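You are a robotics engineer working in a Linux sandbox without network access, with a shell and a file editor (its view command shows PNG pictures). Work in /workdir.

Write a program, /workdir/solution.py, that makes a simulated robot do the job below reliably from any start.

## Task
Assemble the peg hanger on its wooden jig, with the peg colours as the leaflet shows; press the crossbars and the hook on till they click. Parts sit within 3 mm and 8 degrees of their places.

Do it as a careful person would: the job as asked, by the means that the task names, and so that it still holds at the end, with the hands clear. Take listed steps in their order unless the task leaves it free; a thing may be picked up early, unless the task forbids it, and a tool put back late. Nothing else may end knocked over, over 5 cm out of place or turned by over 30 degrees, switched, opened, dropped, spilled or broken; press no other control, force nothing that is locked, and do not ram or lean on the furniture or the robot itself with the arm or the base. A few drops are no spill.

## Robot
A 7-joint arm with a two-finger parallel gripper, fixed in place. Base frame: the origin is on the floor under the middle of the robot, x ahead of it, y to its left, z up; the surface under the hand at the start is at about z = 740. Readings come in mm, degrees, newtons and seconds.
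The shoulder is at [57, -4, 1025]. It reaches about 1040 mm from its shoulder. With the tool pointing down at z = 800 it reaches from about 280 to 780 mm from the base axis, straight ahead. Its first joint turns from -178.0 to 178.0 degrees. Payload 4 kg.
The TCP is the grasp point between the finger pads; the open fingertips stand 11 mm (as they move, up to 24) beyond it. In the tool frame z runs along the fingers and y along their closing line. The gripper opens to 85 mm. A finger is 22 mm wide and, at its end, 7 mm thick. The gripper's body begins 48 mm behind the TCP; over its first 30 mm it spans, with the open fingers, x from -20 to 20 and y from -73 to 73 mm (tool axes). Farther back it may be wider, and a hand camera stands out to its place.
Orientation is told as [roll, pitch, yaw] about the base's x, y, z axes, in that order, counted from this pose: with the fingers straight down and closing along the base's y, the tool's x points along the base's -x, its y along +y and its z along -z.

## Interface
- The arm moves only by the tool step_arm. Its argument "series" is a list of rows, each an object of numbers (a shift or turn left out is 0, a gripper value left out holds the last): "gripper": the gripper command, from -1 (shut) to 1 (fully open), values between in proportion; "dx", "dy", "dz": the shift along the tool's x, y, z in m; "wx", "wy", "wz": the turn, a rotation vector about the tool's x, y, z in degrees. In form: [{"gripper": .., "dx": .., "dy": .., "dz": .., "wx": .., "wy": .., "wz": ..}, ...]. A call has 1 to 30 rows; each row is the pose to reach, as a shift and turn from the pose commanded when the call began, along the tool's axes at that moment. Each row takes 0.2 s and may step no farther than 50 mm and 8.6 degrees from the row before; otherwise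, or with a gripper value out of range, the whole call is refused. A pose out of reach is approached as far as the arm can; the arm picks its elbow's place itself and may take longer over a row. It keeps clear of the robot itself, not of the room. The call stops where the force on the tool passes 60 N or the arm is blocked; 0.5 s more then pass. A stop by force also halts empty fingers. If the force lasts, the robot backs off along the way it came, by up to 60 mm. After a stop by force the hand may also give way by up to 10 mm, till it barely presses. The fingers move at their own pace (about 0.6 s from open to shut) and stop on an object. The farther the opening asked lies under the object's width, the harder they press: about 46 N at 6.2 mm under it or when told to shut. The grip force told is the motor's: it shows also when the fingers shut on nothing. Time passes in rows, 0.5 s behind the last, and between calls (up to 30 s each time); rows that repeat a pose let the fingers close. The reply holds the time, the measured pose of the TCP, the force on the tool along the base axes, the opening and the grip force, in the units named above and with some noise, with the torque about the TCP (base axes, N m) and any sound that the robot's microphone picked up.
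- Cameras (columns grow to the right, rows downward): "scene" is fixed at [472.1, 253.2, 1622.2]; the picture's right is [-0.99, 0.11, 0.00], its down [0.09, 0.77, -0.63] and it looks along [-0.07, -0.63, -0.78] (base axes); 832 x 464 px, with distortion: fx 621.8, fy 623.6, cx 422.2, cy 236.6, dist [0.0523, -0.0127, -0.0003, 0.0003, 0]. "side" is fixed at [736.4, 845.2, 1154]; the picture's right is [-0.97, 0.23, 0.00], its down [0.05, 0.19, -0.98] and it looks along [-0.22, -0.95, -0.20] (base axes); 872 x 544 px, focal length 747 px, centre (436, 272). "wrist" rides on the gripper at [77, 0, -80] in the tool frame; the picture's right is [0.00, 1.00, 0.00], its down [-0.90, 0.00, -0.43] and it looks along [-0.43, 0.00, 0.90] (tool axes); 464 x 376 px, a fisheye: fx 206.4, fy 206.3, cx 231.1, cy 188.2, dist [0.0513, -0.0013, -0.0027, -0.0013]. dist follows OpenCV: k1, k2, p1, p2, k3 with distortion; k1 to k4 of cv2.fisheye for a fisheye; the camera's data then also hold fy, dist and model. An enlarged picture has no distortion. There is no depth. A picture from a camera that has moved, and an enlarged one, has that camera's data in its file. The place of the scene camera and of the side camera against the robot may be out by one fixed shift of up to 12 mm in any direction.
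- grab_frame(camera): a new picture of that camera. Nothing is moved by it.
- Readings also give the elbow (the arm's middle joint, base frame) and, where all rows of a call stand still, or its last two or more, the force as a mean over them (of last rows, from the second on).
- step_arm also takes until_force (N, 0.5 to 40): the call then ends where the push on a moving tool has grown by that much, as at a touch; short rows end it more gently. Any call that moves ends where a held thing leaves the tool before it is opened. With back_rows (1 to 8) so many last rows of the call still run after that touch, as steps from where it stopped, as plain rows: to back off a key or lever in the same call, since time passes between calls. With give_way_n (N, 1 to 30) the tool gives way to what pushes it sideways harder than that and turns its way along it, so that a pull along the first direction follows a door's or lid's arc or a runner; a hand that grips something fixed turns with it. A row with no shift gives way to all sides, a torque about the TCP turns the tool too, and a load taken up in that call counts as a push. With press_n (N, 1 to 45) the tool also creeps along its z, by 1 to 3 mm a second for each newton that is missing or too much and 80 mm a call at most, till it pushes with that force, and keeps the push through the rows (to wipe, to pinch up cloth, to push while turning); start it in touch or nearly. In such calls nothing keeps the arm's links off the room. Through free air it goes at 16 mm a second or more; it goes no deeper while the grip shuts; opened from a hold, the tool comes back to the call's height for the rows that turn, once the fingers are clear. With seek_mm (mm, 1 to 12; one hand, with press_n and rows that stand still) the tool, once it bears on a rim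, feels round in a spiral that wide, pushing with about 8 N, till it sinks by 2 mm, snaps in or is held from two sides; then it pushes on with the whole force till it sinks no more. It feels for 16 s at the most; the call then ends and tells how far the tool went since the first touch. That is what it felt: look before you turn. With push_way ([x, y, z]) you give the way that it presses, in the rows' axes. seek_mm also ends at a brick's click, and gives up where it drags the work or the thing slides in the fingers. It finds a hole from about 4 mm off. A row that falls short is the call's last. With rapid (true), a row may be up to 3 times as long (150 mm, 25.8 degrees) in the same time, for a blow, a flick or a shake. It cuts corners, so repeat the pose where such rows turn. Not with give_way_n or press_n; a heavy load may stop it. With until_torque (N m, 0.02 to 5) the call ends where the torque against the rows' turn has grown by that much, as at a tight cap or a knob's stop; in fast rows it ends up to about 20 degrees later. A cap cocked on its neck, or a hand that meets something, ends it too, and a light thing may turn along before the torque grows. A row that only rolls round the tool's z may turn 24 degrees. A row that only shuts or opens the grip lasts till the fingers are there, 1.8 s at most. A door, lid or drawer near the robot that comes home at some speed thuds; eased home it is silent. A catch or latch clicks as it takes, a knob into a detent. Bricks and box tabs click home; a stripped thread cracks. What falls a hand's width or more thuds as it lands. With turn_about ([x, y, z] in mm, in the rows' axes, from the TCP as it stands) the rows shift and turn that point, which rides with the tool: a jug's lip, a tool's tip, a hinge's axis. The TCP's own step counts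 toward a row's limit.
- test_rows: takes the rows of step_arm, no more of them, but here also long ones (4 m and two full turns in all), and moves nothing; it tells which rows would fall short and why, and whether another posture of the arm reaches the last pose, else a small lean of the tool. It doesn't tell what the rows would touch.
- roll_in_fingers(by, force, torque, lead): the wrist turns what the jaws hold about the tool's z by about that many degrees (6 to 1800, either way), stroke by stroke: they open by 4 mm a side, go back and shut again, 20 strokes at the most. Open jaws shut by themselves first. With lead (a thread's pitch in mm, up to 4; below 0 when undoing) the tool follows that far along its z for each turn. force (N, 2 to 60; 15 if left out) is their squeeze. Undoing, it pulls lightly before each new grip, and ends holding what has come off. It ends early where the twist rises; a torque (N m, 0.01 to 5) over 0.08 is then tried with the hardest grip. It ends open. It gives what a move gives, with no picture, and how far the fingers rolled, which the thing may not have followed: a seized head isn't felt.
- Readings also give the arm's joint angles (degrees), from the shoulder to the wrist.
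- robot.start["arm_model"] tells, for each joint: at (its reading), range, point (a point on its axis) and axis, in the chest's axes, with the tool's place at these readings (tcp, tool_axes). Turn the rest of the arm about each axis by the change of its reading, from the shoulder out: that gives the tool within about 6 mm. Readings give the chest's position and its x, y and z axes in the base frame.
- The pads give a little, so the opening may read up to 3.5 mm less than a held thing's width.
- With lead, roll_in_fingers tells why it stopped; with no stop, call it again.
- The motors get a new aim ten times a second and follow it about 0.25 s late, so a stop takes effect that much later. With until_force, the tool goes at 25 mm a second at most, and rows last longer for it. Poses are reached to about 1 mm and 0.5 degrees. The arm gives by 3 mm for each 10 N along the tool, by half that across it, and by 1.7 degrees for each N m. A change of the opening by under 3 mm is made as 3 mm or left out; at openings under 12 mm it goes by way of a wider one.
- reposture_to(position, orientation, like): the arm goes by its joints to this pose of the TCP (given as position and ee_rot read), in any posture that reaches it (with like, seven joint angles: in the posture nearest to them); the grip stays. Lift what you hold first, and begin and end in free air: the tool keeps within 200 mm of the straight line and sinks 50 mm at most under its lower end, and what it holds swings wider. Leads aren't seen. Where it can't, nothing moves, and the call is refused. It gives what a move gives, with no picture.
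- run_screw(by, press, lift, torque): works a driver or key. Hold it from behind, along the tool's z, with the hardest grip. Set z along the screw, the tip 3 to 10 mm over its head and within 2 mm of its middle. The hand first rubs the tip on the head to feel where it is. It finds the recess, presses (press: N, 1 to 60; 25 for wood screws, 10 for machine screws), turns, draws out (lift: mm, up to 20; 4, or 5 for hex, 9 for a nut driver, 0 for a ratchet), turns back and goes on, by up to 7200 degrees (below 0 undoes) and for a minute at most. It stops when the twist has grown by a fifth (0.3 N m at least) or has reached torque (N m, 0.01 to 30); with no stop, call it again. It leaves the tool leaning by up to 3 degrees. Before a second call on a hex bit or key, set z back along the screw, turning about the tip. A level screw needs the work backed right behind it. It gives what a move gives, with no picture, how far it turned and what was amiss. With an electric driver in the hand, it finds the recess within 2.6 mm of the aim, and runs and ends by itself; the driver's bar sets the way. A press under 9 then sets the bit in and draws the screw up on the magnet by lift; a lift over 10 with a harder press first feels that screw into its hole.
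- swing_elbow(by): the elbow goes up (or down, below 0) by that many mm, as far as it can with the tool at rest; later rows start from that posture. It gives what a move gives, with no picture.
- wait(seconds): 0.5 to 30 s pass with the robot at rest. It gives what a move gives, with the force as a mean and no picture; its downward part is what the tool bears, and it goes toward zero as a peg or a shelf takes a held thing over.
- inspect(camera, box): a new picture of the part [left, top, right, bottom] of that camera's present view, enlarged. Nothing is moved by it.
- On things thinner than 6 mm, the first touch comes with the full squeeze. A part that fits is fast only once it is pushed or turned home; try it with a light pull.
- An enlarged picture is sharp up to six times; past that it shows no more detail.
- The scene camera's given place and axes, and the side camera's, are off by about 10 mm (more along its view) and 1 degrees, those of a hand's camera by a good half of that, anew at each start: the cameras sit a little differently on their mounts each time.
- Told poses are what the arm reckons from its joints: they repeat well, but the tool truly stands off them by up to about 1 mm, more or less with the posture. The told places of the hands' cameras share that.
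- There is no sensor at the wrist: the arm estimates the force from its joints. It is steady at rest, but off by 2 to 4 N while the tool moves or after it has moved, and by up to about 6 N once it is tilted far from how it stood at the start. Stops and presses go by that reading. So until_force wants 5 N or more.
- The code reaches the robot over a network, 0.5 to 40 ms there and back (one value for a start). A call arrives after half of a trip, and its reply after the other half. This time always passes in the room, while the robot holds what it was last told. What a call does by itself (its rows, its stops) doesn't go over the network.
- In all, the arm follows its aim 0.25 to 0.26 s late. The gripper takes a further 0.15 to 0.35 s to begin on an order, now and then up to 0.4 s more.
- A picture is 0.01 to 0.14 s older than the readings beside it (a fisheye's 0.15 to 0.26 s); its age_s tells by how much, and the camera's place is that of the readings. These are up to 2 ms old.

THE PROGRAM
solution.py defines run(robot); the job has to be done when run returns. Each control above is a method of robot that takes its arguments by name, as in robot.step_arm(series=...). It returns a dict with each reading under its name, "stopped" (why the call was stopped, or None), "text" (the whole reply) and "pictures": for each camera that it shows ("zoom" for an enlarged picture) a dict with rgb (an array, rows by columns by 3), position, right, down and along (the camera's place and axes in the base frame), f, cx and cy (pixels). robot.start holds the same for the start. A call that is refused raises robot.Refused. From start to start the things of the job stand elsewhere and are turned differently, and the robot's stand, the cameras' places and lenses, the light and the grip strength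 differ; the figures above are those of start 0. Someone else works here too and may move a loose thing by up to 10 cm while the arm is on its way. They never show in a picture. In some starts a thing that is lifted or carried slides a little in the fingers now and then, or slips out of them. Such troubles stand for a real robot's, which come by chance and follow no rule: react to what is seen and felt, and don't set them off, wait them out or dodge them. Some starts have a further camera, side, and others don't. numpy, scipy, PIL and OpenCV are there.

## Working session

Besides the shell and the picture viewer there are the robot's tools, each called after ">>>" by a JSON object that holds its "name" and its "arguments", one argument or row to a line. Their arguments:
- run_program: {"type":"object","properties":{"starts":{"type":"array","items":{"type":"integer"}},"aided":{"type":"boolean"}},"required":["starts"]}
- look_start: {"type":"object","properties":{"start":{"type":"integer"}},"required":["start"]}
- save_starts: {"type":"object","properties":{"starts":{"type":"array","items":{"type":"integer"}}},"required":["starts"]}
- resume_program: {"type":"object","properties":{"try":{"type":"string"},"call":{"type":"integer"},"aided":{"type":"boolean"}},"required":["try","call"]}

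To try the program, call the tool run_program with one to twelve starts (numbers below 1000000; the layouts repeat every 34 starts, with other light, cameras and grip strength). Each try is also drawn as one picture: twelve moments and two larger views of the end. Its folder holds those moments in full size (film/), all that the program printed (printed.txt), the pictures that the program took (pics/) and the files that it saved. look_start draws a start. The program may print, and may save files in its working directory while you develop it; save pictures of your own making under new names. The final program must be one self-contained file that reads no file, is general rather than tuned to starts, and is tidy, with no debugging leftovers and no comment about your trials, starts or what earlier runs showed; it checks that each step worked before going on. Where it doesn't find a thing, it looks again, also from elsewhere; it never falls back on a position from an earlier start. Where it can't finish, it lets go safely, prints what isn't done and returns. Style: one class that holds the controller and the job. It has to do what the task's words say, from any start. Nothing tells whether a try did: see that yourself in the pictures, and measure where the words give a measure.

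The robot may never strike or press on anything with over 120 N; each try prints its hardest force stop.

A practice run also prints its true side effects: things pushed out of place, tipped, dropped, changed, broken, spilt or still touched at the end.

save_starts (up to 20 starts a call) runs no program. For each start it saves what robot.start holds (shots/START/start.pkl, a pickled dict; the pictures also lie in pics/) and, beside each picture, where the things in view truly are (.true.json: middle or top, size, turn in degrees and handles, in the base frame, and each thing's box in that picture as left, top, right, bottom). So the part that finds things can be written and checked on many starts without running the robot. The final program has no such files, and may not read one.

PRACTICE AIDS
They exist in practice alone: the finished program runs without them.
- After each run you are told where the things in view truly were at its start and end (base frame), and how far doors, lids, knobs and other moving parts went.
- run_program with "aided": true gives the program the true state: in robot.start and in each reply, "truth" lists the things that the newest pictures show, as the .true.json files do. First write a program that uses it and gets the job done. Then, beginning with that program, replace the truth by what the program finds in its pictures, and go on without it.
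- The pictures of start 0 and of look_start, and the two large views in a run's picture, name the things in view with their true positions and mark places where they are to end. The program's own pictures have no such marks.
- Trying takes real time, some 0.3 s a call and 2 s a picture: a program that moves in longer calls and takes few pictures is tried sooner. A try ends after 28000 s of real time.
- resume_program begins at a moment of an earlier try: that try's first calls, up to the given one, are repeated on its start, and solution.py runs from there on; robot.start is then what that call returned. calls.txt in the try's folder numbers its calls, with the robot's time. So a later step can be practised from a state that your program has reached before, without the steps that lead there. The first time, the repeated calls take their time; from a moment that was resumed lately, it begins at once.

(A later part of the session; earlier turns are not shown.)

View /workdir/v/a.png

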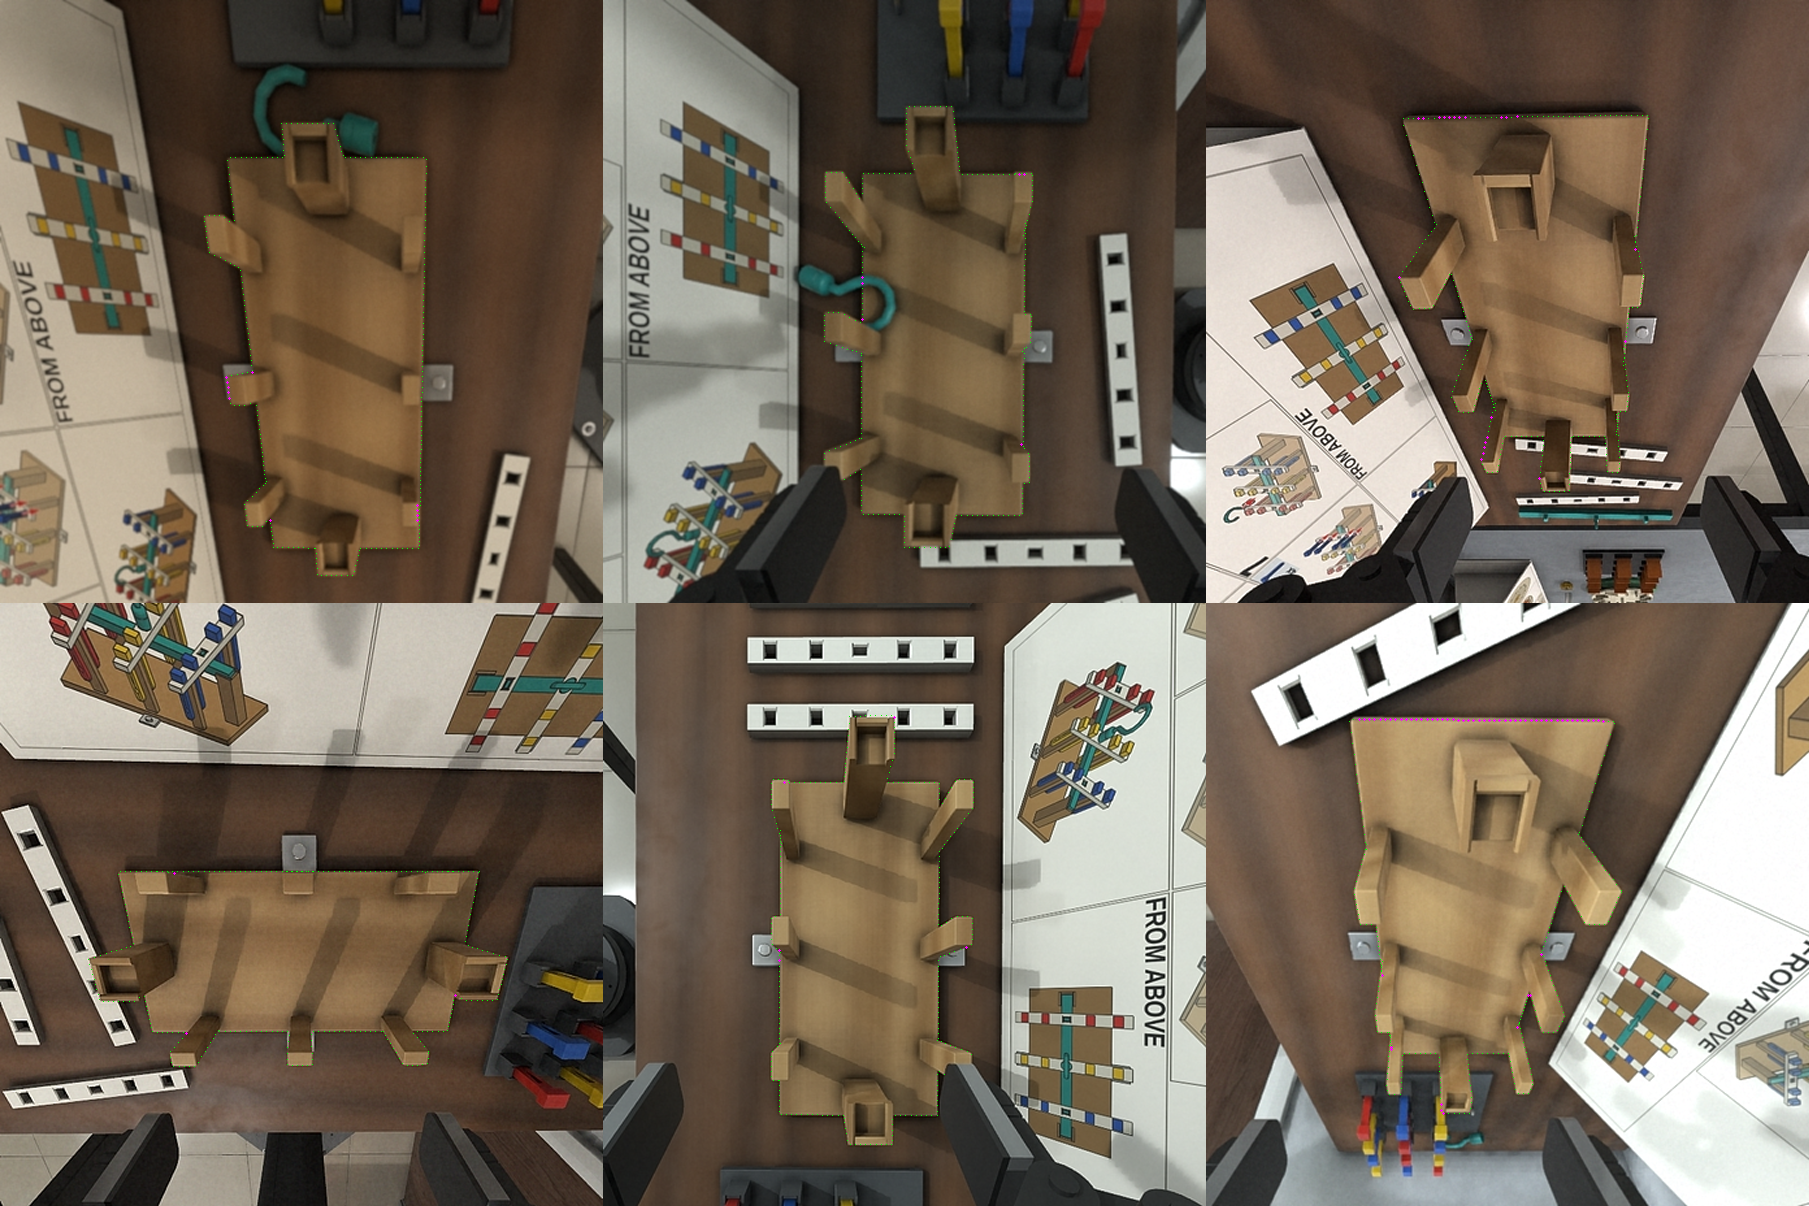

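```bash
cd /workdir; ls -la . src dev runs; cat src/a_models.py
```

```text
.:
total 44
drwxr-xr-x  9 agent agent 4096 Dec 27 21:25 .
drwxr-xr-x 22 root  root  4096 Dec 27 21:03 ..
drwxr-xr-x  2 agent agent 4096 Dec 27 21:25 dev
drwxr-xr-x  2 agent agent 4096 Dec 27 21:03 pics
drwxr-xr-x 16 agent agent 4096 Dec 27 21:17 runs
drwxr-xr-x 36 agent agent 4096 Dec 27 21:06 shots
-rw-r--r--  1 agent agent 6481 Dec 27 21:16 solution.py
drwxr-xr-x  2 agent agent 4096 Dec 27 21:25 src
drwxr-xr-x  3 agent agent 4096 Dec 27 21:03 start0
drwxr-xr-x  2 agent agent 4096 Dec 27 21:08 v

dev:
total 60
drwxr-xr-x 2 agent agent 4096 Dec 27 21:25 .
drwxr-xr-x 9 agent agent 4096 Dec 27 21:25 ..
-rw-r--r-- 1 agent agent 3443 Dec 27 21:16 base.py
-rw-r--r-- 1 agent agent 1209 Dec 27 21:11 cal0.py
-rw-r--r-- 1 agent agent 2219 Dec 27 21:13 cal1.py
-rw-r--r-- 1 agent agent 2698 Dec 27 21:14 cal2.py
-rw-r--r-- 1 agent agent 4646 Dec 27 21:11 geo.py
-rw-r--r-- 1 agent agent  176 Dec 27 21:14 he0.npy
-rw-r--r-- 1 agent agent 1417 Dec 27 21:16 lookup.py
-rw-r--r-- 1 agent agent 1441 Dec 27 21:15 meas.py
-rw-r--r-- 1 agent agent 1165 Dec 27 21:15 meas2.py
-rw-r--r-- 1 agent agent  644 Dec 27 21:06 mont.py
-rw-r--r-- 1 agent agent  795 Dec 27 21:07 show.py
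-rw-r--r-- 1 agent agent 1706 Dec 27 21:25 t_see.py

runs:
total 64
drwxr-xr-x 16 agent agent 4096 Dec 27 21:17 .
drwxr-xr-x  9 agent agent 4096 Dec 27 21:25 ..
drwxr-xr-x  4 agent agent 4096 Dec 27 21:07 003_start0
drwxr-xr-x  4 agent agent 4096 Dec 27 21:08 004_start0
drwxr-xr-x  4 agent agent 4096 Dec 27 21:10 005_start0
drwxr-xr-x  4 agent agent 4096 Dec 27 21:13 006_start0
drwxr-xr-x  4 agent agent 4096 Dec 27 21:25 007_start2
drwxr-xr-x  4 agent agent 4096 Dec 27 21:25 007_start4
drwxr-xr-x  4 agent agent 4096 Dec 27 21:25 007_start8
drwxr-xr-x  4 agent agent 4096 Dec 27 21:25 008_start10
drwxr-xr-x  4 agent agent 4096 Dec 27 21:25 008_start12
drwxr-xr-x  4 agent agent 4096 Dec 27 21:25 008_start16
drwxr-xr-x  4 agent agent 4096 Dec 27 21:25 008_start17
drwxr-xr-x  4 agent agent 4096 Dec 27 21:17 008_start20
drwxr-xr-x  4 agent agent 4096 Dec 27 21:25 008_start29
drwxr-xr-x  4 agent agent 4096 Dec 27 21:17 008_start3

src:
total 32
drwxr-xr-x 2 agent agent  4096 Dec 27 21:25 .
drwxr-xr-x 9 agent agent  4096 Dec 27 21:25 ..
-rw-r--r-- 1 agent agent 11996 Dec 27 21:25 a_models.py
-rw-r--r-- 1 agent agent 11509 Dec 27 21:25 c_see.py
"""Assembles the peg hanger on its wooden jig.

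The hand camera is calibrated on the jig, and every part is measured by fitting its outline to
the pictures: where it lies, how it sits in the fingers and where it has ended up.
Lengths are in mm, angles in degrees, poses are 4 x 4 matrices.
"""
import itertools
from types import SimpleNamespace

import cv2
import numpy as np
from numpy.linalg import inv, norm
from scipy.ndimage import gaussian_filter1d
from scipy.spatial.transform import Rotation

X, Y, Z = np.eye(3)


# ---------------------------------------------------------------------------------- geometry

def pose(at=(0, 0, 0), turn=(0, 0, 0)):
    """The pose with this origin and this rotation vector."""
    m = np.eye(4)
    m[:3, :3] = cv2.Rodrigues(np.radians(np.asarray(turn, float)))[0]
    m[:3, 3] = at
    return m


def frame(at, y, z):
    """The pose with this origin and z axis, and with its y axis as near to y as can be."""
    z = unit(z)
    x = unit(np.cross(y, z))
    m = pose(at)
    m[:3, :3] = np.column_stack([x, np.cross(z, x), z])
    return m


def unit(v):
    return np.asarray(v, float) / (norm(v) + 1e-12)


def apply(m, points):
    return np.asarray(points, float) @ m[:3, :3].T + m[:3, 3]


def turn_of(m):
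    return Rotation.from_matrix(m[:3, :3]).as_rotvec(degrees=True)


def nudged(m, step, pivot):
    """m shifted by step[:3] and turned by step[3:6] about the pivot."""
    return pose(pivot + step[:3], step[3:6]) @ pose(-pivot) @ m


def raised(m, height):
    return pose(Z * height) @ m


def backed(tool, distance):
    return tool @ pose(-Z * distance)


def angle(a, b, about):
    return np.degrees(np.arctan2(np.cross(a, b) @ about, a @ b))


def slant(direction, reference=Z):
    return np.degrees(np.arccos(np.clip(direction @ reference, -1, 1)))


CORNERS = np.array(list(itertools.product((-1, 1), repeat=3)), float)


def block(x, y, z, bevel=0.0):
    """A box between these limits; a single number stands for plus and minus that much."""
    limits = np.array([(-v, v) if np.isscalar(v) else sorted(v) for v in (x, y, z)], float)
    half, place = np.diff(limits)[:, 0] / 2, pose(limits.mean(1))
    points = np.vstack([CORNERS * (half - bevel * (1 - axis)) for axis in (X, Y, Z)])
    return SimpleNamespace(place=place, half=half, points=apply(place, np.unique(points, axis=0)))


def rod(start, end, radius, bevel=0.0):
    """A cylinder between two points of the xz plane."""
    start, end = np.array(start, float), np.array(end, float)
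    place, reach = frame((start + end) / 2, Y, end - start), norm(end - start) / 2
    rings = {(radius, reach - bevel), (radius - bevel, reach)}
    points = [(r * np.cos(a), r * np.sin(a), side * h) for r, h in rings for side in (-1, 1)
              for a in np.radians(np.arange(0, 360, 15))]
    return SimpleNamespace(place=place, half=np.array([radius, radius, reach]),
                           points=apply(place, points))


def boxes(solids, m=np.eye(4), grow=0.0):
    """The solids' bounding boxes at pose m, a row each: middle, half sizes and the three axes."""
    rows = []
    for solid in solids:
        place = m @ solid.place
        rows.append(np.vstack([place[:3, 3], solid.half + grow, place[:3, :3].T]))
    return np.array(rows).reshape(-1, 5, 3)


def moved(m, rows):
    return np.concatenate([apply(m, rows[:, :1]), rows[:, 1:2], rows[:, 2:] @ m[:3, :3].T], 1)


def corners(rows):
    return rows[:, :1] + (CORNERS * rows[:, 1:2]) @ rows[:, 2:]


def gap(first, second, most=25.0):
    """A lower bound of the distance between two sets of boxes; negative where they overlap."""
    spans = [np.einsum("ni,nij->nj", rows[:, 1], abs(rows[:, 2:])) for rows in (first, second)]
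    apart = abs(first[:, None, 0] - second[None, :, 0]) - spans[0][:, None] - spans[1][None]
    i, j = np.nonzero(apart.max(2) < most)
    if not len(i):
        return most
    a, b = first[i], second[j]
    crossed = np.cross(a[:, 2:, None], b[:, None, 2:]).reshape(-1, 9, 3)
    axes = np.concatenate([a[:, 2:], b[:, 2:], crossed], 1)
    length = norm(axes, axis=2)
    room = abs(np.einsum("nkj,nj->nk", axes, a[:, 0] - b[:, 0]))
    for rows in (a, b):
        room -= np.einsum("nki,ni->nk", abs(axes @ rows[:, 2:].transpose(0, 2, 1)), rows[:, 1])
    room = np.where(length > 1e-3, room / np.maximum(length, 1e-3), -np.inf)
    return min(most, room.max(1).min())


def hidden(eye, points, rows):
    """Which points have one of the boxes between them and the eye."""
    start = np.einsum("nij,nj->ni", rows[:, 2:], eye - rows[:, 0])[:, None]
    way = (points - eye) @ rows[:, 2:].transpose(0, 2, 1) + 1e-9
    a, b = (-rows[:, 1:2] - start) / way, (rows[:, 1:2] - start) / way
    enter, leave = np.minimum(a, b).max(2), np.maximum(a, b).min(2)
    return ((enter < leave) & (leave > 0) & (enter < 1 - 2.5 / norm(points - eye, axis=1))).any(0)


# ---------------------------------------------------------------------------------- the robot

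TOOL_DOWN = np.diag([-1.0, 1, -1, 1])
MOUNT = frame((77, 0, -80), (-0.9029, 0, -0.4299), (-0.4299, 0, 0.9029))
UPPER_ARM, FOREARM, HAND_LENGTH = 421.0, 314.5, 309.5
PAD_WIDTH = 22.0


def tip_reach(opening):
    """How far the fingertips stand beyond the TCP."""
    return np.sqrt(57.15 ** 2 - (opening / 2 - 5.5) ** 2) - 33.1


def finger_boxes(opening):
    tip, face = tip_reach(opening), opening / 2
    solids = [block(20, max(68, min(face + 46, 73)), (-82, -48))]
    for side in (-1, 1):
        for width, inner, outer, near, far in ((11, 0, 7.5, 0, 38), (8, 7.5, 14.5, 6, 40),
                                               (19.5, 0.5, 31, 38, 58), (19.5, 0.5, 46, 52, 72)):
            limits = side * (face + inner), side * min(face + outer, 73)
            solids.append(block(width, limits, (tip - far, tip - near)))
    return boxes(solids)


HAND_BOXES = boxes([block(22, 46, (-105, -80)), block(41, 41, (-250, -102)),
                    block(58, 58, (-360, -250)), block((-58, -30), 18, (-124, -80)),
                    block((50, 107), 21, (-124, -79)), block((39, 90), 48, (-169, -139))])


# ---------------------------------------------------------------------------------- the things

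def shape(name, colour, solids, on=(), off=(), rests=(), variants=(), sites=(), **traits):
    """What is known of a kind of thing.

    on and off are points that do and don't show its colour, rests the ways that it comes to lie,
    variants the poses that look alike from afar, and sites the places where it can be gripped.
    """
    points = np.vstack([solid.points for solid in solids])
    kind = SimpleNamespace(name=name, colour=colour, solids=solids, points=points,
                           boxes=boxes(solids), middle=(points.min(0) + points.max(0)) / 2,
                           on=np.array(on, float), off=np.array(off, float), sites=sites,
                           rests=[pose(turn=turn) for turn in rests or [(0, 0, 0)]],
                           variants=[np.eye(4), *variants], top_face_only=False, round=False)
    vars(kind).update(traits)
    return kind


def site(at, across, width, depth, cost=0.0, spare=10.0):
    """A grip about a point: the closing line, and how far the pads reach down past the point."""
    return SimpleNamespace(at=np.array(at, float), across=unit(across), width=width, depth=depth,
                           cost=cost, opening=width + spare)


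def spun(about, turn):
    return pose(about, turn) @ pose(-np.array(about, float))


def grid(xs, ys, zs):
    return list(itertools.product(xs, ys, zs))


BAR_PLACES = (75, 0, -75)
PEG_PLACES = (-68, -33, 33, 68)
CRADLE_FLOOR, SPINE_HEIGHT, BAR_HEIGHT, PEG_SHANK = 70.0, 10.0, 8.0, 57.0

JIG = shape(
    "jig", "wood",
    [block(125.8, 60, (8, 8.1))]
    + [block((x - 7.9, x + 7.9), (y - 4.9, y + 4.9), (8, 80), 0.5)
       for x in BAR_PLACES for y in (-50.5, 50.5)]
    + [block((side * 98.6, side * 119.2), 12.4, (8, 77.8)) for side in (-1, 1)],
    on=grid(range(-110, 111, 44), (-45, 0, 45), [8]),
    off=grid(range(-110, 111, 44), (-85, 85), [8]) + grid((-150, 150), (-45, 0, 45), [8]))
JIG_BOXES = np.vstack([JIG.boxes[1:7], boxes(
    [block(126, 60, (0, 8)), block(11.5, 83, (0, 4.5))]
    + [block((side * 98.5, side * 119.3), 12.5, (8, CRADLE_FLOOR)) for side in (-1, 1)]
    + [block((side * 98.5, side * 119.3), (edge * 8.3, edge * 12.5), (CRADLE_FLOOR, 78))
       for side in (-1, 1) for edge in (-1, 1)])])
RACK_BOXES = boxes([block(80, (-100, 60), (0, 6))]
                   + [block((x - 9, x + 9), (y - 8, y + 8), (6, 31))
                      for x in (-60, -20, 20, 60) for y in (-40, 0, 40)])

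LEAFLET = shape(
    "leaflet", "white", [block(211, (-0.1, 0), (0, 305))],
    on=grid(range(-200, 201, 50), [0], [8]) + grid((-203, 203), [0], (40, 80)),
    off=grid(range(-200, 201, 50), [10], [-4]) + grid((-221, 221), [0], (10, 40, 80)),
    rests=[(30, 0, 0)])

SPINE = shape(
    "spine", "teal",
    [block(115, 8, (0, SPINE_HEIGHT), 0.3), rod((0, 0, 17), (0, 0, 29), 2, 0.6)]
    + [block((x - 3, x + 3), 5, (9, 17.5), 0.6) for x in BAR_PLACES],
    on=grid(np.linspace(-110, 110, 12), [0], [8]),
    off=grid(range(-100, 101, 50), (-16, 16), [8]) + grid((-123, 123), (-3, 0, 3), [8]),
    rests=[(0, 0, 0)], variants=[spun((0, 0, 7), X * roll) for roll in (90, -90)],
    sites=[site((x, 0, 5), Y, 16, 3, abs(x) / 8) for x in (0, -25, 25, -50, 50, -75, 75)])

CROSSBAR = shape(
    "crossbar", "white", [block(85, 9.5, (0, BAR_HEIGHT))],
    on=grid((-80, 80, -56, 56, -46, 46, -21, 21, -12, 12), [0], [7]),
    off=grid(range(-70, 71, 35), (-16, 16), [7]) + grid((-92, 92, *PEG_PLACES), [0], [7]),
    rests=[(0, 0, 0)], variants=[spun((0, 0, 9.5), X * 90)], top_face_only=True,
    sites=[site((x, 0, 4), Y, 19, 2, abs(x) / 2) for x in (0, -20, 20, -50, 50)])


def peg_shape(colour):
    return shape(
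        colour + " peg", colour,
        [block(8, 6, (PEG_SHANK, 66), 0.6), block(5, 4, (0, PEG_SHANK + 1))],
        on=grid([0], [0], (62, 30, 54, 46, 38)),
        off=grid((-14, 14), [0], [62]) + grid([0], (-13, 13), [62]),
        rests=[(0, 0, 0), (-88, 0, 0), (0, 87, 0)],
        variants=[spun((0, 0, 33), Z * turn) for turn in (90, 45, -45)],
        sites=[site((0, 0, 61.5), Y, 12, 2.5, 0, 9), site((0, 0, 61.5), X, 16, 2.5, 10, 9)])


RING = np.array([0, 0, 56.0])
RING_RADIUS, WIRE_RADIUS = 18.0, 3.0


def ring_ray(degrees):
    return X * np.sin(np.radians(degrees)) + Z * np.cos(np.radians(degrees))


WIRE = [Z * 19, Z * 30] + [RING + RING_RADIUS * ring_ray(a) for a in range(-112, 113, 32)]
HOOK = shape(
    "hook", "teal",
    [rod((0, 0, 0), (0, 0, 20), 8, 0.8)]
    + [rod(a, b, WIRE_RADIUS) for a, b in zip(WIRE, WIRE[1:])],
    on=[Z * 10, WIRE[5], Z * 4, Z * 16, (WIRE[1] + WIRE[2]) / 2] + WIRE[1:],
    off=[RING, RING + 8 * Z, RING - 8 * X, Z * -7, Z * 84, (13, 0, 32), (-14, 0, 25)],
    rests=[(0, 0, 0), (95, 0, 0), (-95, 0, 0)], round=True,
    sites=[site((0, 0, 12), X, 16, 7), site((0, 0, 17), X, 16, 7.3, 2),
           site((0, 0, 68), Y, 6, 14, 0, 16)]
    + [site(RING + 15.6 * ring_ray(a), ring_ray(a), 11, 2.5, 12, 8) for a in range(-75, 76, 15)])


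def colour_map(rgb, colour):
    """How much each pixel looks like that colour, from 0 to 1."""
    r, g, b = cv2.split(cv2.GaussianBlur(rgb, (0, 0), 0.7))
    top = np.maximum(np.maximum(r, g), b) + 12
    if colour == "white":
        low = np.minimum(np.minimum(r, g), b)
        return np.clip((low / max(np.percentile(low, 99), 150) - 0.35) / 0.45, 0, 1)
    if colour == "wood":
        return np.clip((g - b - abs(r + b - 2 * g) / 2 - 8) / 20, 0, 1)
    lead, low, high = {
        "teal": (np.minimum(g, b) - r - abs(g - b), 0.12, 0.36),
        "red": (r - np.maximum(g, b), 0.34, 0.52),
        "yellow": (np.minimum(r, g) - b, 0.34, 0.52),
        "blue": (b - np.maximum(r, g), 0.16, 0.36),
        "brown": (r - b, 0.10, 0.22)}[colour]
    return np.clip((lead / top - low) / (high - low), 0, 1)


class Trouble(Exception):
    """A step did not go as planned."""
```

```bash
cd /workdir; cat src/c_see.py; cat dev/t_see.py; cat dev/base.py; cat dev/geo.py
```

```text
    # ------------------------------------------------------------------------------ seeing

    def view_of(self, picture, on_hand=True):
        """A picture with its camera; a hand picture keeps the pose of the tool instead."""
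        camera = frame(picture["position"], picture["down"], picture["along"])
        view = SimpleNamespace(rgb=picture["rgb"].astype(np.float32), f=picture["f"], maps={},
                               centre=np.array([picture["cx"], picture["cy"]]), camera=camera,
                               tool=None, opening=self.opening)
        if on_hand:
            view.tool = camera @ inv(MOUNT)
            view.tool[:3, 3] = self.tool[:3, 3]
        return view

    def camera_of(self, view):
        return view.camera if view.tool is None else view.tool @ self.mount

    @staticmethod
    def pixels(view, seen):
        """Where points given in the camera's frame fall in the picture."""
        return seen[..., :2] / np.maximum(seen[..., 2:], 1) * view.f + view.centre

    @staticmethod
    def coloured(view, colour):
        if colour not in view.maps:
            view.maps[colour] = colour_map(view.rgb, colour)
        return view.maps[colour]

    def look(self, points, margin=8.0):
        """An enlarged hand picture that takes in these points and a margin round them."""
        lens = self.robot.start["pictures"]["wrist"]
        height, width = lens["rgb"].shape[:2]
        points = (np.asarray(points)[:, None] + CORNERS * margin).reshape(-1, 3)
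        seen = apply(inv(self.tool @ self.mount), points)
        off_axis = np.maximum(norm(seen[:, :2], axis=1), 1e-6)
        theta = np.minimum(np.arctan2(off_axis, seen[:, 2]), np.radians(50))
        spots = seen[:, :2] * (lens["f"] * theta * (1 + lens["dist"][0] * theta ** 2)
                               / off_axis)[:, None] + (lens["cx"], lens["cy"])
        middle, half = (spots.min(0) + spots.max(0)) / 2, np.maximum(np.ptp(spots, axis=0) / 2, 30)
        box = np.clip([*(middle - half), *(middle + half)], 0, [width, height] * 2)
        reply = self.robot.inspect(camera="wrist", box=[int(v) for v in box])
        return self.view_of(reply["pictures"]["zoom"])

    def outline(self, kind, m, view, screens):
        """Points on the thing's visible outline, their pixels and their outward directions."""
        camera = self.camera_of(view)
        to_camera = inv(camera) @ m
        pieces = []
        for solid in kind.solids:
            points = solid.points
            if kind.top_face_only:
                axis = abs(m[2, :3]).argmax()
                points = points[(points[:, axis] - kind.middle[axis]) * m[2, axis] > 0]
            seen = apply(to_camera, points)
            if seen[:, 2].min() < 20:
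                continue
            spots = self.pixels(view, seen)
            order = cv2.convexHull(spots.astype(np.float32), returnPoints=False)[:, 0]
            sides = np.roll(spots[order], -1, 0) - spots[order]
            lengths = norm(sides, axis=1) + 1e-9
            outward = sides[:, ::-1] * (1, -1) / lengths[:, None]
            marks = np.arange(1.0, lengths.sum(), max(4.0, lengths.sum() / 400))
            side = np.searchsorted(np.cumsum(lengths), marks)
            share = ((marks - np.cumsum(lengths)[side]) / lengths[side] + 1)[:, None]
            samples = points[order][side] * (1 - share) + points[np.roll(order, -1)][side] * share
            pieces.append((samples, outward[side], outward, (outward * spots[order]).sum(1)))
        if not pieces:
            return np.zeros((0, 3)), np.zeros((0, 2)), np.zeros((0, 2))
        points, normals = (np.vstack([piece[k] for piece in pieces]) for k in (0, 1))
        spots = self.pixels(view, apply(to_camera, points))
        keep = ((spots > 4) & (spots < np.array(view.rgb.shape[1::-1]) - 5)).all(1)
        for _, _, outward, offsets in pieces:
            keep &= ((spots + 2 * normals) @ outward.T - offsets).max(1) > 0
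        if view.tool is not None:
            screens = np.vstack([screens, moved(view.tool, finger_boxes(view.opening))])
        keep[keep] = ~hidden(camera[:3, 3], apply(m, points[keep]), screens)
        return points[keep], spots[keep], normals[keep]

    def edges(self, view, colour, spots, normals, reach):
        """Looks across an outline for the edge where the colour ends; gives offset and success."""
        steps = np.arange(-reach - 4, reach + 4.1, 0.5, dtype=np.float32)
        across = spots[:, None] + normals[:, None] * steps[:, None]
        along = (normals[:, ::-1] * (1, -1))[:, None]

        def profile(image):
            return sum(cv2.remap(image, (across + k * along).astype(np.float32), None,
                                 cv2.INTER_LINEAR, borderMode=cv2.BORDER_REPLICATE)
                       for k in (-1.5, 0, 1.5)) / 3

        slope = 2 * norm(gaussian_filter1d(profile(view.rgb), 1.6, axis=1, order=1), axis=2)
        share = profile(self.coloured(view, colour))
        drop = share[:, 2:-14] - share[:, 14:-2]
        before, peak, after = slope[:, 7:-9], slope[:, 8:-8], slope[:, 9:-7]
        is_edge = (peak >= before) & (peak > after) & (peak > 3) & (drop > 0.15)
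        merit = is_edge * np.sqrt(peak) * drop * (1 - 0.5 * abs(steps[8:-8]) / reach)
        best = np.arange(len(spots)), merit.argmax(1)
        bend = np.minimum(before[best] - 2 * peak[best] + after[best], -1e-6)
        return steps[8:-8][best[1]] + (before[best] - after[best]) / (4 * bend), merit[best] > 0

    def fit(self, kind, guess, views, spread, screens, reach=5.0, axes=np.eye(4), calibrate=False):
        """Fits the thing's outline to the views; gives its pose and the share of it that was seen.

        spread tells how far the guess may be off, in shifts and turns along the given axes.
        With calibrate, the camera's place on the hand is fitted too.
        """
        local, mount = inv(axes) @ guess, self.mount
        pivot = apply(local, kind.middle)
        spread = np.array([*spread, 0.3] + [6, 6, 6, 0.7, 0.7, 0.7] * calibrate, float)

        def place(x):
            if calibrate:
                self.mount = mount @ pose(x[7:10], x[10:])
            return axes @ nudged(local, x, pivot)

        def misses(x, found):
            m = place(x)
            return np.concatenate([
                ((self.pixels(view, apply(inv(self.camera_of(view)) @ m, points)) - targets)
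                 * normals).sum(1) + x[6] for view, points, targets, normals, _ in found])

        x, support = np.zeros(len(spread)), 0.0
        for span in np.geomspace(reach, 0.6, 3 + int(np.log2(reach))):
            m, found, total = place(x), [], 0
            for view in views:
                points, spots, normals = self.outline(kind, m, view, screens)
                if len(points) < 8:
                    continue
                scale = view.f / np.median(apply(inv(self.camera_of(view)) @ m, points)[:, 2])
                offsets, good = self.edges(view, kind.colour, spots, normals,
                                           int(max(3, span * scale)))
                targets = spots + normals * offsets[:, None]
                found.append((view, points[good], targets[good], normals[good],
                              np.full(good.sum(), max(scale, 2.5))))
                total += len(points)
            if sum(len(entry[1]) for entry in found) < 15:
                return place(np.zeros(len(spread))), 0.0
            scales = np.concatenate([entry[4] for entry in found])
            for width in (span / 2, span / 4, span / 4):
                miss = misses(x, found)
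                slopes = np.column_stack([(misses(x + 0.01 * step, found) - miss) / 0.01
                                          for step in np.eye(len(x))])
                weights = 1 / (1 + (miss / scales / width) ** 2) / (0.4 * scales) ** 2
                x -= np.linalg.solve((slopes.T * weights) @ slopes + np.diag(spread ** -2),
                                     (slopes.T * weights) @ miss + x / spread ** 2)
            support = (abs(misses(x, found)) < 0.5 * scales).sum() / total
        return place(x), support

    def evidence(self, views, colour, space, masked=()):
        """For each cell of a space, the share of the views that show that colour there."""
        votes, voters = np.zeros((2, *space.size[::-1]), np.float32)
        for view in views:
            to_camera = inv(self.camera_of(view))
            clear = np.ones(view.rgb.shape[:2], np.float32)
            fingers = [] if view.tool is None else moved(view.tool, finger_boxes(view.opening))
            for box in corners(np.array([*fingers, *masked]).reshape(-1, 5, 3)):
                spots = np.clip(self.pixels(view, apply(to_camera, box)), -9000, 9000)
                cv2.fillConvexPoly(clear, cv2.convexHull(spots.astype(np.int32)), 0)
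            lens = np.array([[view.f, 0, view.centre[0]], [0, view.f, view.centre[1]], [0, 0, 1]])
            cells = lens @ (to_camera @ space.origin)[:3] * (*space.step, 1)
            layers = np.dstack([self.coloured(view, colour) * clear, clear])
            for level in range(space.size[2]):
                plane = np.column_stack([cells[:, :2], cells[:, 3] + level * cells[:, 2]])
                flat = cv2.warpPerspective(layers, plane, tuple(space.size[:2]),
                                           flags=cv2.INTER_LINEAR | cv2.WARP_INVERSE_MAP)
                votes[level] += flat[..., 0]
                voters[level] += flat[..., 1]
        return votes / np.maximum(voters, min(len(views), 1.6))

    @staticmethod
    def best_match(kind, volume, space, turns):
        """The pose at which the thing's colour pattern fits the evidence best, and its score.

        turns lists orientations, each with a handicap; lying on the table earns a small bonus.
        """
        cells = np.argwhere(volume > 0.55)[:, ::-1]
        cells = cells[::max(1, len(cells) // 12000)]
        limit = np.array(space.size) - 1

        def sample(spots):
            inside = np.clip(spots, 0, limit)
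            return volume[inside[..., 2], inside[..., 1], inside[..., 0]]

        best = -1.0, None
        for turn, handicap in turns:
            on, off = (np.rint(apply(turn, points - kind.on[0]) / space.step).astype(int)
                       for points in (kind.on, kind.off))
            left = cells[sample(cells + on[1]) > 0.3]
            left = left[sample(left + on[-1]) > 0.2]
            if not len(left):
                continue
            scores = (sample(left[:, None] + on).mean(1) - 0.7 * sample(left[:, None] + off).mean(1)
                      - handicap)
            lowest = left[:, 2] * space.step[2] + apply(turn, kind.points - kind.on[0])[:, 2].min()
            scores -= 0.06 * (lowest > 9) + 0.03 * np.maximum(-lowest - 4, 0)
            k = scores.argmax()
            if scores[k] > best[0]:
                best = scores[k], space.origin @ pose(left[k] * space.step) @ turn @ pose(-kind.on[0])
        return best

    @staticmethod
    def turns_of(kind, leans=(0,)):
        """The orientations in which to search for a thing."""
        long_axis = np.eye(3)[np.ptp(kind.points, axis=0).argmax()]
        turns = []
        for rest in kind.rests:
            hinge = unit(np.cross(apply(rest, long_axis), Z))
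            for lean in leans if hinge.any() else (0,):
                turns += [(pose(turn=Z * yaw) @ pose(turn=hinge * lean) @ rest, 0.08 * (lean != 0))
                          for yaw in range(0, 360, 5)]
        return turns
import sys,pickle,glob,time,json
src=open('src/a_models.py').read()+'\nclass Job:\n'+open('src/c_see.py').read()
exec(compile(src,'src','exec'))
np.set_printoptions(suppress=True,linewidth=200,precision=2)
def toolpose(t):
    m=pose(t['position']); m[:3,:3]=Rotation.from_euler('xyz',t['ee_rot'],degrees=True).as_matrix(); return m@TOOL_DOWN
def getview(j,f):
    o=pickle.load(open(f,'rb')); j.tool=toolpose(o['tool']); j.opening=o['tool']['opening']; return j.view_of(o['pictures']['zoom'])
NONE=np.zeros((0,5,3))
def overlay(j,kind,m,v,screens=NONE,sc=1.3,im=None):
    if im is None: im=cv2.resize(v.rgb[:,:,::-1].astype(np.uint8),None,fx=sc,fy=sc,interpolation=cv2.INTER_CUBIC)
    p,s,n=j.outline(kind,m,v,screens)
    if len(s):
        o,g=j.edges(v,kind.colour,s,n,3)
        for (x,y),gg in zip((s+.5)*sc-.5,g&(abs(o)<1.5)): cv2.circle(im,(int(round(x)),int(round(y))),1 if not gg else 0,(0,255,0) if gg else (255,0,255),-1)
    return im
sys.path.insert(0,'dev'); from geo import tile
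if __name__=='__main__':
  ims=[]
  for r in ['007_start2','007_start4','007_start8','008_start10','008_start12','008_start16','008_start17','008_start29']:
    j=Job(); j.mount=MOUNT; s,J=pickle.load(open(f'runs/{r}/meta.pkl','rb'))
    V=[getview(j,f'runs/{r}/j{k}.pkl') for k in range(6)]
    t=time.time(); G=pose(J,Z*45)
    m,sup=j.fit(JIG,G,V,[10,10,5,.3,.3,3],NONE,reach=14,calibrate=True)
    d=inv(MOUNT)@j.mount
    print(r,round(sup,2),m[:3,3]-J,turn_of(m),d[:3,3],turn_of(d),round(time.time()-t,1),[round(j.fit(JIG,m,[v],[.01]*6,NONE,reach=1)[1],2) for v in V])
    pickle.dump((m,j.mount),open(f'runs/{r}/cal.pkl','wb'))
    if len(ims)<6: ims.append(overlay(j,JIG,m,V[len(ims)]))
  tile(ims,3)
import numpy as np, cv2, pickle
import sys; sys.stdout=open('log.txt','w',buffering=1)
from scipy.spatial.transform import Rotation as Rot
R0=np.diag([-1.,1,-1])
def rpy2R(r): return Rot.from_euler('xyz',r,degrees=True).as_matrix()@R0
def R2rpy(R): return Rot.from_matrix(R@R0).as_euler('xyz',degrees=True)
def down(yaw,tilt=0):
    return Rot.from_euler('z',yaw,degrees=True).as_matrix()@R0@Rot.from_euler('y',tilt,degrees=True).as_matrix()
class B:
    def __init__(s,robot):
        s.r=robot; s.last=robot.start
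        s.p=np.array(robot.start['position'],float); s.R=rpy2R(robot.start['ee_rot']); s.n=0; s.log=[]
    def go(s,p,yaw=None,tilt=None,g=None,v=45,w=8,hold=0,**kw):
        if not hasattr(s,'yaw'): s.yaw=0.;s.tilt=0.
        p=np.array(p,float); yaw=s.yaw if yaw is None else yaw; tilt=s.tilt if tilt is None else tilt
        n=max(1,int(np.ceil(max(np.linalg.norm(p-s.p)/v,np.hypot(yaw-s.yaw,tilt-s.tilt)/w))))
        if n+hold>30:
            s.go((p+s.p)/2,(yaw+s.yaw)/2,(tilt+s.tilt)/2,g,v,w,**kw); return s.go(p,yaw,tilt,g,v,w,hold,**kw)
        rows=[]
        for i in range(1,n+1+hold):
            t=min(1,i/n); R=down(s.yaw+t*(yaw-s.yaw),s.tilt+t*(tilt-s.tilt))
            d=s.R.T@(p-s.p)*t; rv=Rot.from_matrix(s.R.T@R).as_rotvec(degrees=True)
            row=dict(zip(['dx','dy','dz','wx','wy','wz'],map(float,list(d/1000)+list(rv))))
            if g is not None: row['gripper']=g/42.5-1
            rows.append(row)
        o=s.r.step_arm(series=rows,**kw); s.last=o; s.yaw,s.tilt=yaw,tilt
        if o['stopped']:
            s.p=np.array(o['position'],float); s.R=rpy2R(o['ee_rot'])
        else: s.p,s.R=p,R
        print('go',np.round(p,1),yaw,tilt,'->',o['position'],o['ee_rot'],o['wrist_force'],o['opening'],o['stopped'],o['joint angles'])
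        if np.linalg.norm(s.p-o['position'])>6 and not kw: print(o['text']); raise SystemExit
        return o
    def keep(s,name,o):
        pickle.dump(o,open(name+'.pkl','wb'))
    def zoom(s,name,cam,box):
        o=s.r.inspect(camera=cam,box=[int(np.clip(b,0,m)) for b,m in zip(box,s.r.start['pictures'][cam]['rgb'].shape[1::-1]*2)]); o['tool']={k:v for k,v in s.last.items() if k!='pictures'}; s.keep(name,o); 
        return o
    def grab(s,name,cam='wrist'):
        o=s.r.grab_frame(camera=cam); s.keep(name,o); return o
    def px(s,cam,P):
        v=np.atleast_2d(P)-cam['position']; c=np.stack([v@cam['right'],v@cam['down'],v@cam['along']],1)
        if cam.get('model')=='fisheye':
            r=np.hypot(c[:,0],c[:,1]); th=np.arctan2(r,c[:,2]); k=cam['dist']
            td=th*(1+k[0]*th**2+k[1]*th**4+k[2]*th**6+k[3]*th**8); m=c[:,:2]*(td/np.maximum(r,1e-9))[:,None]
        else:
            m=c[:,:2]/c[:,2:]
            if cam.get('model')=='radial':
                k=cam['dist']; r2=(m**2).sum(1,keepdims=True); m=m*(1+k[0]*r2+k[1]*r2**2)
        return m*[cam['f'],cam.get('fy',cam['f'])]+[cam['cx'],cam['cy']]
    def wcam(s):
        R=rpy2R(s.last['ee_rot']); p=np.array(s.last['position'])
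        c=dict(s.r.start['pictures']['wrist']); R1=rpy2R(s.r.start['ee_rot']); p1=np.array(s.r.start['position'])
        for k in ['right','down','along']: c[k]=R@R1.T@c[k]
        c['position']=p+R@R1.T@(c['position']-p1); return c
    def at(s,name,P,half,cam='wrist'):
        c=s.wcam() if cam=='wrist' else s.r.start['pictures'][cam]
        u=s.px(c,np.array(P,float))[0]; return s.zoom(name,cam,[u[0]-half,u[1]-half,u[0]+half,u[1]+half])
import numpy as np, cv2, pickle, glob, itertools
from scipy.spatial.transform import Rotation as Rot
from scipy.optimize import least_squares
from scipy.ndimage import map_coordinates, gaussian_filter1d
R0=np.diag([-1.,1,-1])
def rpy2R(r): return Rot.from_euler('xyz',r,degrees=True).as_matrix()@R0
def T(R=np.eye(3),p=(0,0,0)):
    M=np.eye(4);M[:3,:3]=R;M[:3,3]=p;return M
def tw(x): return T(Rot.from_rotvec(x[3:6],degrees=True).as_matrix(),x[:3])
def flat(x,y,z,yaw): return tw([x,y,z,0,0,yaw])
def ap(M,P): return np.asarray(P,float)@M[:3,:3].T+M[:3,3]
inv=np.linalg.inv
def camT(c):
    R=Rot.from_matrix(np.stack([c['right'],c['down'],c['along']],1)).as_matrix(); return T(R,c['position'])
def load(run,n):
    run=sorted(glob.glob(f'runs/{run}*'))[0]
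    o=pickle.load(open(f'{run}/{n}.pkl','rb')); c=list(o['pictures'].values())[-1]; c['T']=camT(c); c['tool']=o.get('tool'); c['o']=o; return c
def proj(c,Tc,P):
    q=ap(inv(Tc),P); return q[...,:2]/q[...,2:]*c['f']+[c['cx'],c['cy']]
def ray(c,Tc,u):
    u=np.asarray(u,float); d=np.concatenate([(u-[c['cx'],c['cy']])/c['f'],np.ones(u.shape[:-1]+(1,))],-1)@Tc[:3,:3].T; return d/np.linalg.norm(d,axis=-1,keepdims=True)
def atz(c,Tc,u,z):
    d=ray(c,Tc,u); return Tc[:3,3]+d*((z-Tc[2,3])/d[...,2:])
def hits(o,P,box,tmax=1.):
    d=P-o; d=np.where(abs(d)<1e-9,1e-9,d)
    a=(box[0]-o)/d;b=(box[1]-o)/d
    t0=np.minimum(a,b).max(-1);t1=np.maximum(a,b).min(-1)
    return (t0<t1)&(t0<tmax)&(t1>0)
def edges(boxes,eye,step=3,sil=True,margin=1.2):
    """points, directions, outward, box index"""
    out=[]
    for k,B in enumerate(boxes):
        B=np.array(B,float)
        for ax in range(3):
            i,j=(ax+1)%3,(ax+2)%3
            for si,sj in itertools.product((0,1),(0,1)):
                fi=(eye[i]-B[si,i])*(2*si-1)>0; fj=(eye[j]-B[sj,j])*(2*sj-1)>0
                if not(fi or fj) or (sil and fi==fj): continue
                L=B[1,ax]-B[0,ax]; n=max(2,int((L-2*margin)/step))
                if L<2*margin+.5: continue
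                f=np.zeros((n,3)); f[:,i]=si; f[:,j]=sj; f[:,ax]=np.linspace(margin/L,1-margin/L,n)
                P=B[0]+f*(B[1]-B[0]); D=np.zeros(3);D[ax]=1; N=np.zeros(3);N[i]=2*si-1;N[j]=2*sj-1
                ok=np.ones(n,bool)
                for m,C in enumerate(boxes):
                    if m!=k: ok&=~hits(eye,P,np.array(C,float)+[[-.3],[.3]],1.)
                for a in np.where(ok)[0]: out.append(np.r_[k,f[a],D,N])
    return np.array(out).reshape(-1,10)
def pts(boxes,E):
    B=np.array(boxes,float)[E[:,0].astype(int)]; return B[:,0]+E[:,1:4]*(B[:,1]-B[:,0])
def search(c,Tc,M,boxes,E,rng,img=None,minq=2.):
    P=pts(boxes,E); u=proj(c,Tc,ap(M,P)); t=proj(c,Tc,ap(M,P+E[:,4:7]*.1))-u; t/=np.linalg.norm(t,axis=1,keepdims=True)
    n=np.stack([-t[:,1],t[:,0]],1); o=proj(c,Tc,ap(M,P+E[:,7:10]*.1))-u; n*=np.sign((n*o).sum(1))[:,None]
    s=np.arange(-rng-3,rng+3.01,.5); X=u[:,None,None]+n[:,None,None]*s[None,:,None,None]+t[:,None,None]*np.arange(-2,2.1)[None,None,:,None]
    im=c['rgb'].astype(np.float32); H,W=im.shape[:2]
    ok=(X[...,0].min((1,2))>1)&(X[...,0].max((1,2))<W-2)&(X[...,1].min((1,2))>1)&(X[...,1].max((1,2))<H-2)
    if img is None:
        g=np.sqrt(sum(gaussian_filter1d(map_coordinates(im[...,k],[X[...,1],X[...,0]],order=1).mean(2),1.5,axis=1,order=1)**2 for k in range(3)))*2
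    else: g=-gaussian_filter1d(map_coordinates(img,[X[...,1],X[...,0]],order=1).mean(2),1.5,axis=1,order=1)*2
    k=g[:,6:-6].argmax(1)+6; r=np.arange(len(k)); a,b,d=g[r,k-1],g[r,k],g[r,k+1]
    ok&=(b>minq)&(b>=a)&(b>=d); off=s[k]+.25*(a-d)/np.minimum(a-2*b+d,-1e-6)
    return ok,u+n*off[:,None],n
def draw(c,Tc,M,boxes,sc=2,im=None,sil=False,step=.7):
    if im is None: im=cv2.resize(c['rgb'][:,:,::-1],None,fx=sc,fy=sc,interpolation=cv2.INTER_CUBIC)
    E=edges(boxes,ap(inv(M),Tc[:3,3]),step,sil,0.01)
    for x,y in (proj(c,Tc,ap(M,pts(boxes,E)))+.5)*sc-.5:
        x,y=int(round(x)),int(round(y))
        if 0<=x<im.shape[1] and 0<=y<im.shape[0]: im[y,x]=(0,255,0)
    return im
def tile(ims,cols,name='v/a.png'):
    ims=list(ims);H=max(i.shape[0] for i in ims);W=max(i.shape[1] for i in ims)
    while len(ims)%cols: ims.append(np.zeros((H,W,3),np.uint8))
    def pad(i):
        o=np.zeros((H,W,3),np.uint8);o[:i.shape[0],:i.shape[1]]=i;return o
    cv2.imwrite(name,np.vstack([np.hstack([pad(i) for i in ims[k:k+cols]]) for k in range(0,len(ims),cols)]))
def ortho(c,Tc,M,z,xr,yr,res=4):
    x,y=np.meshgrid(np.arange(xr[0],xr[1],1/res),np.arange(yr[1],yr[0],-1/res))
    u=proj(c,Tc,ap(M,np.stack([x,y,0*x+z],-1))).astype(np.float32)
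    return cv2.remap(c['rgb'][:,:,::-1].copy(),u[...,0],u[...,1],cv2.INTER_CUBIC)
```

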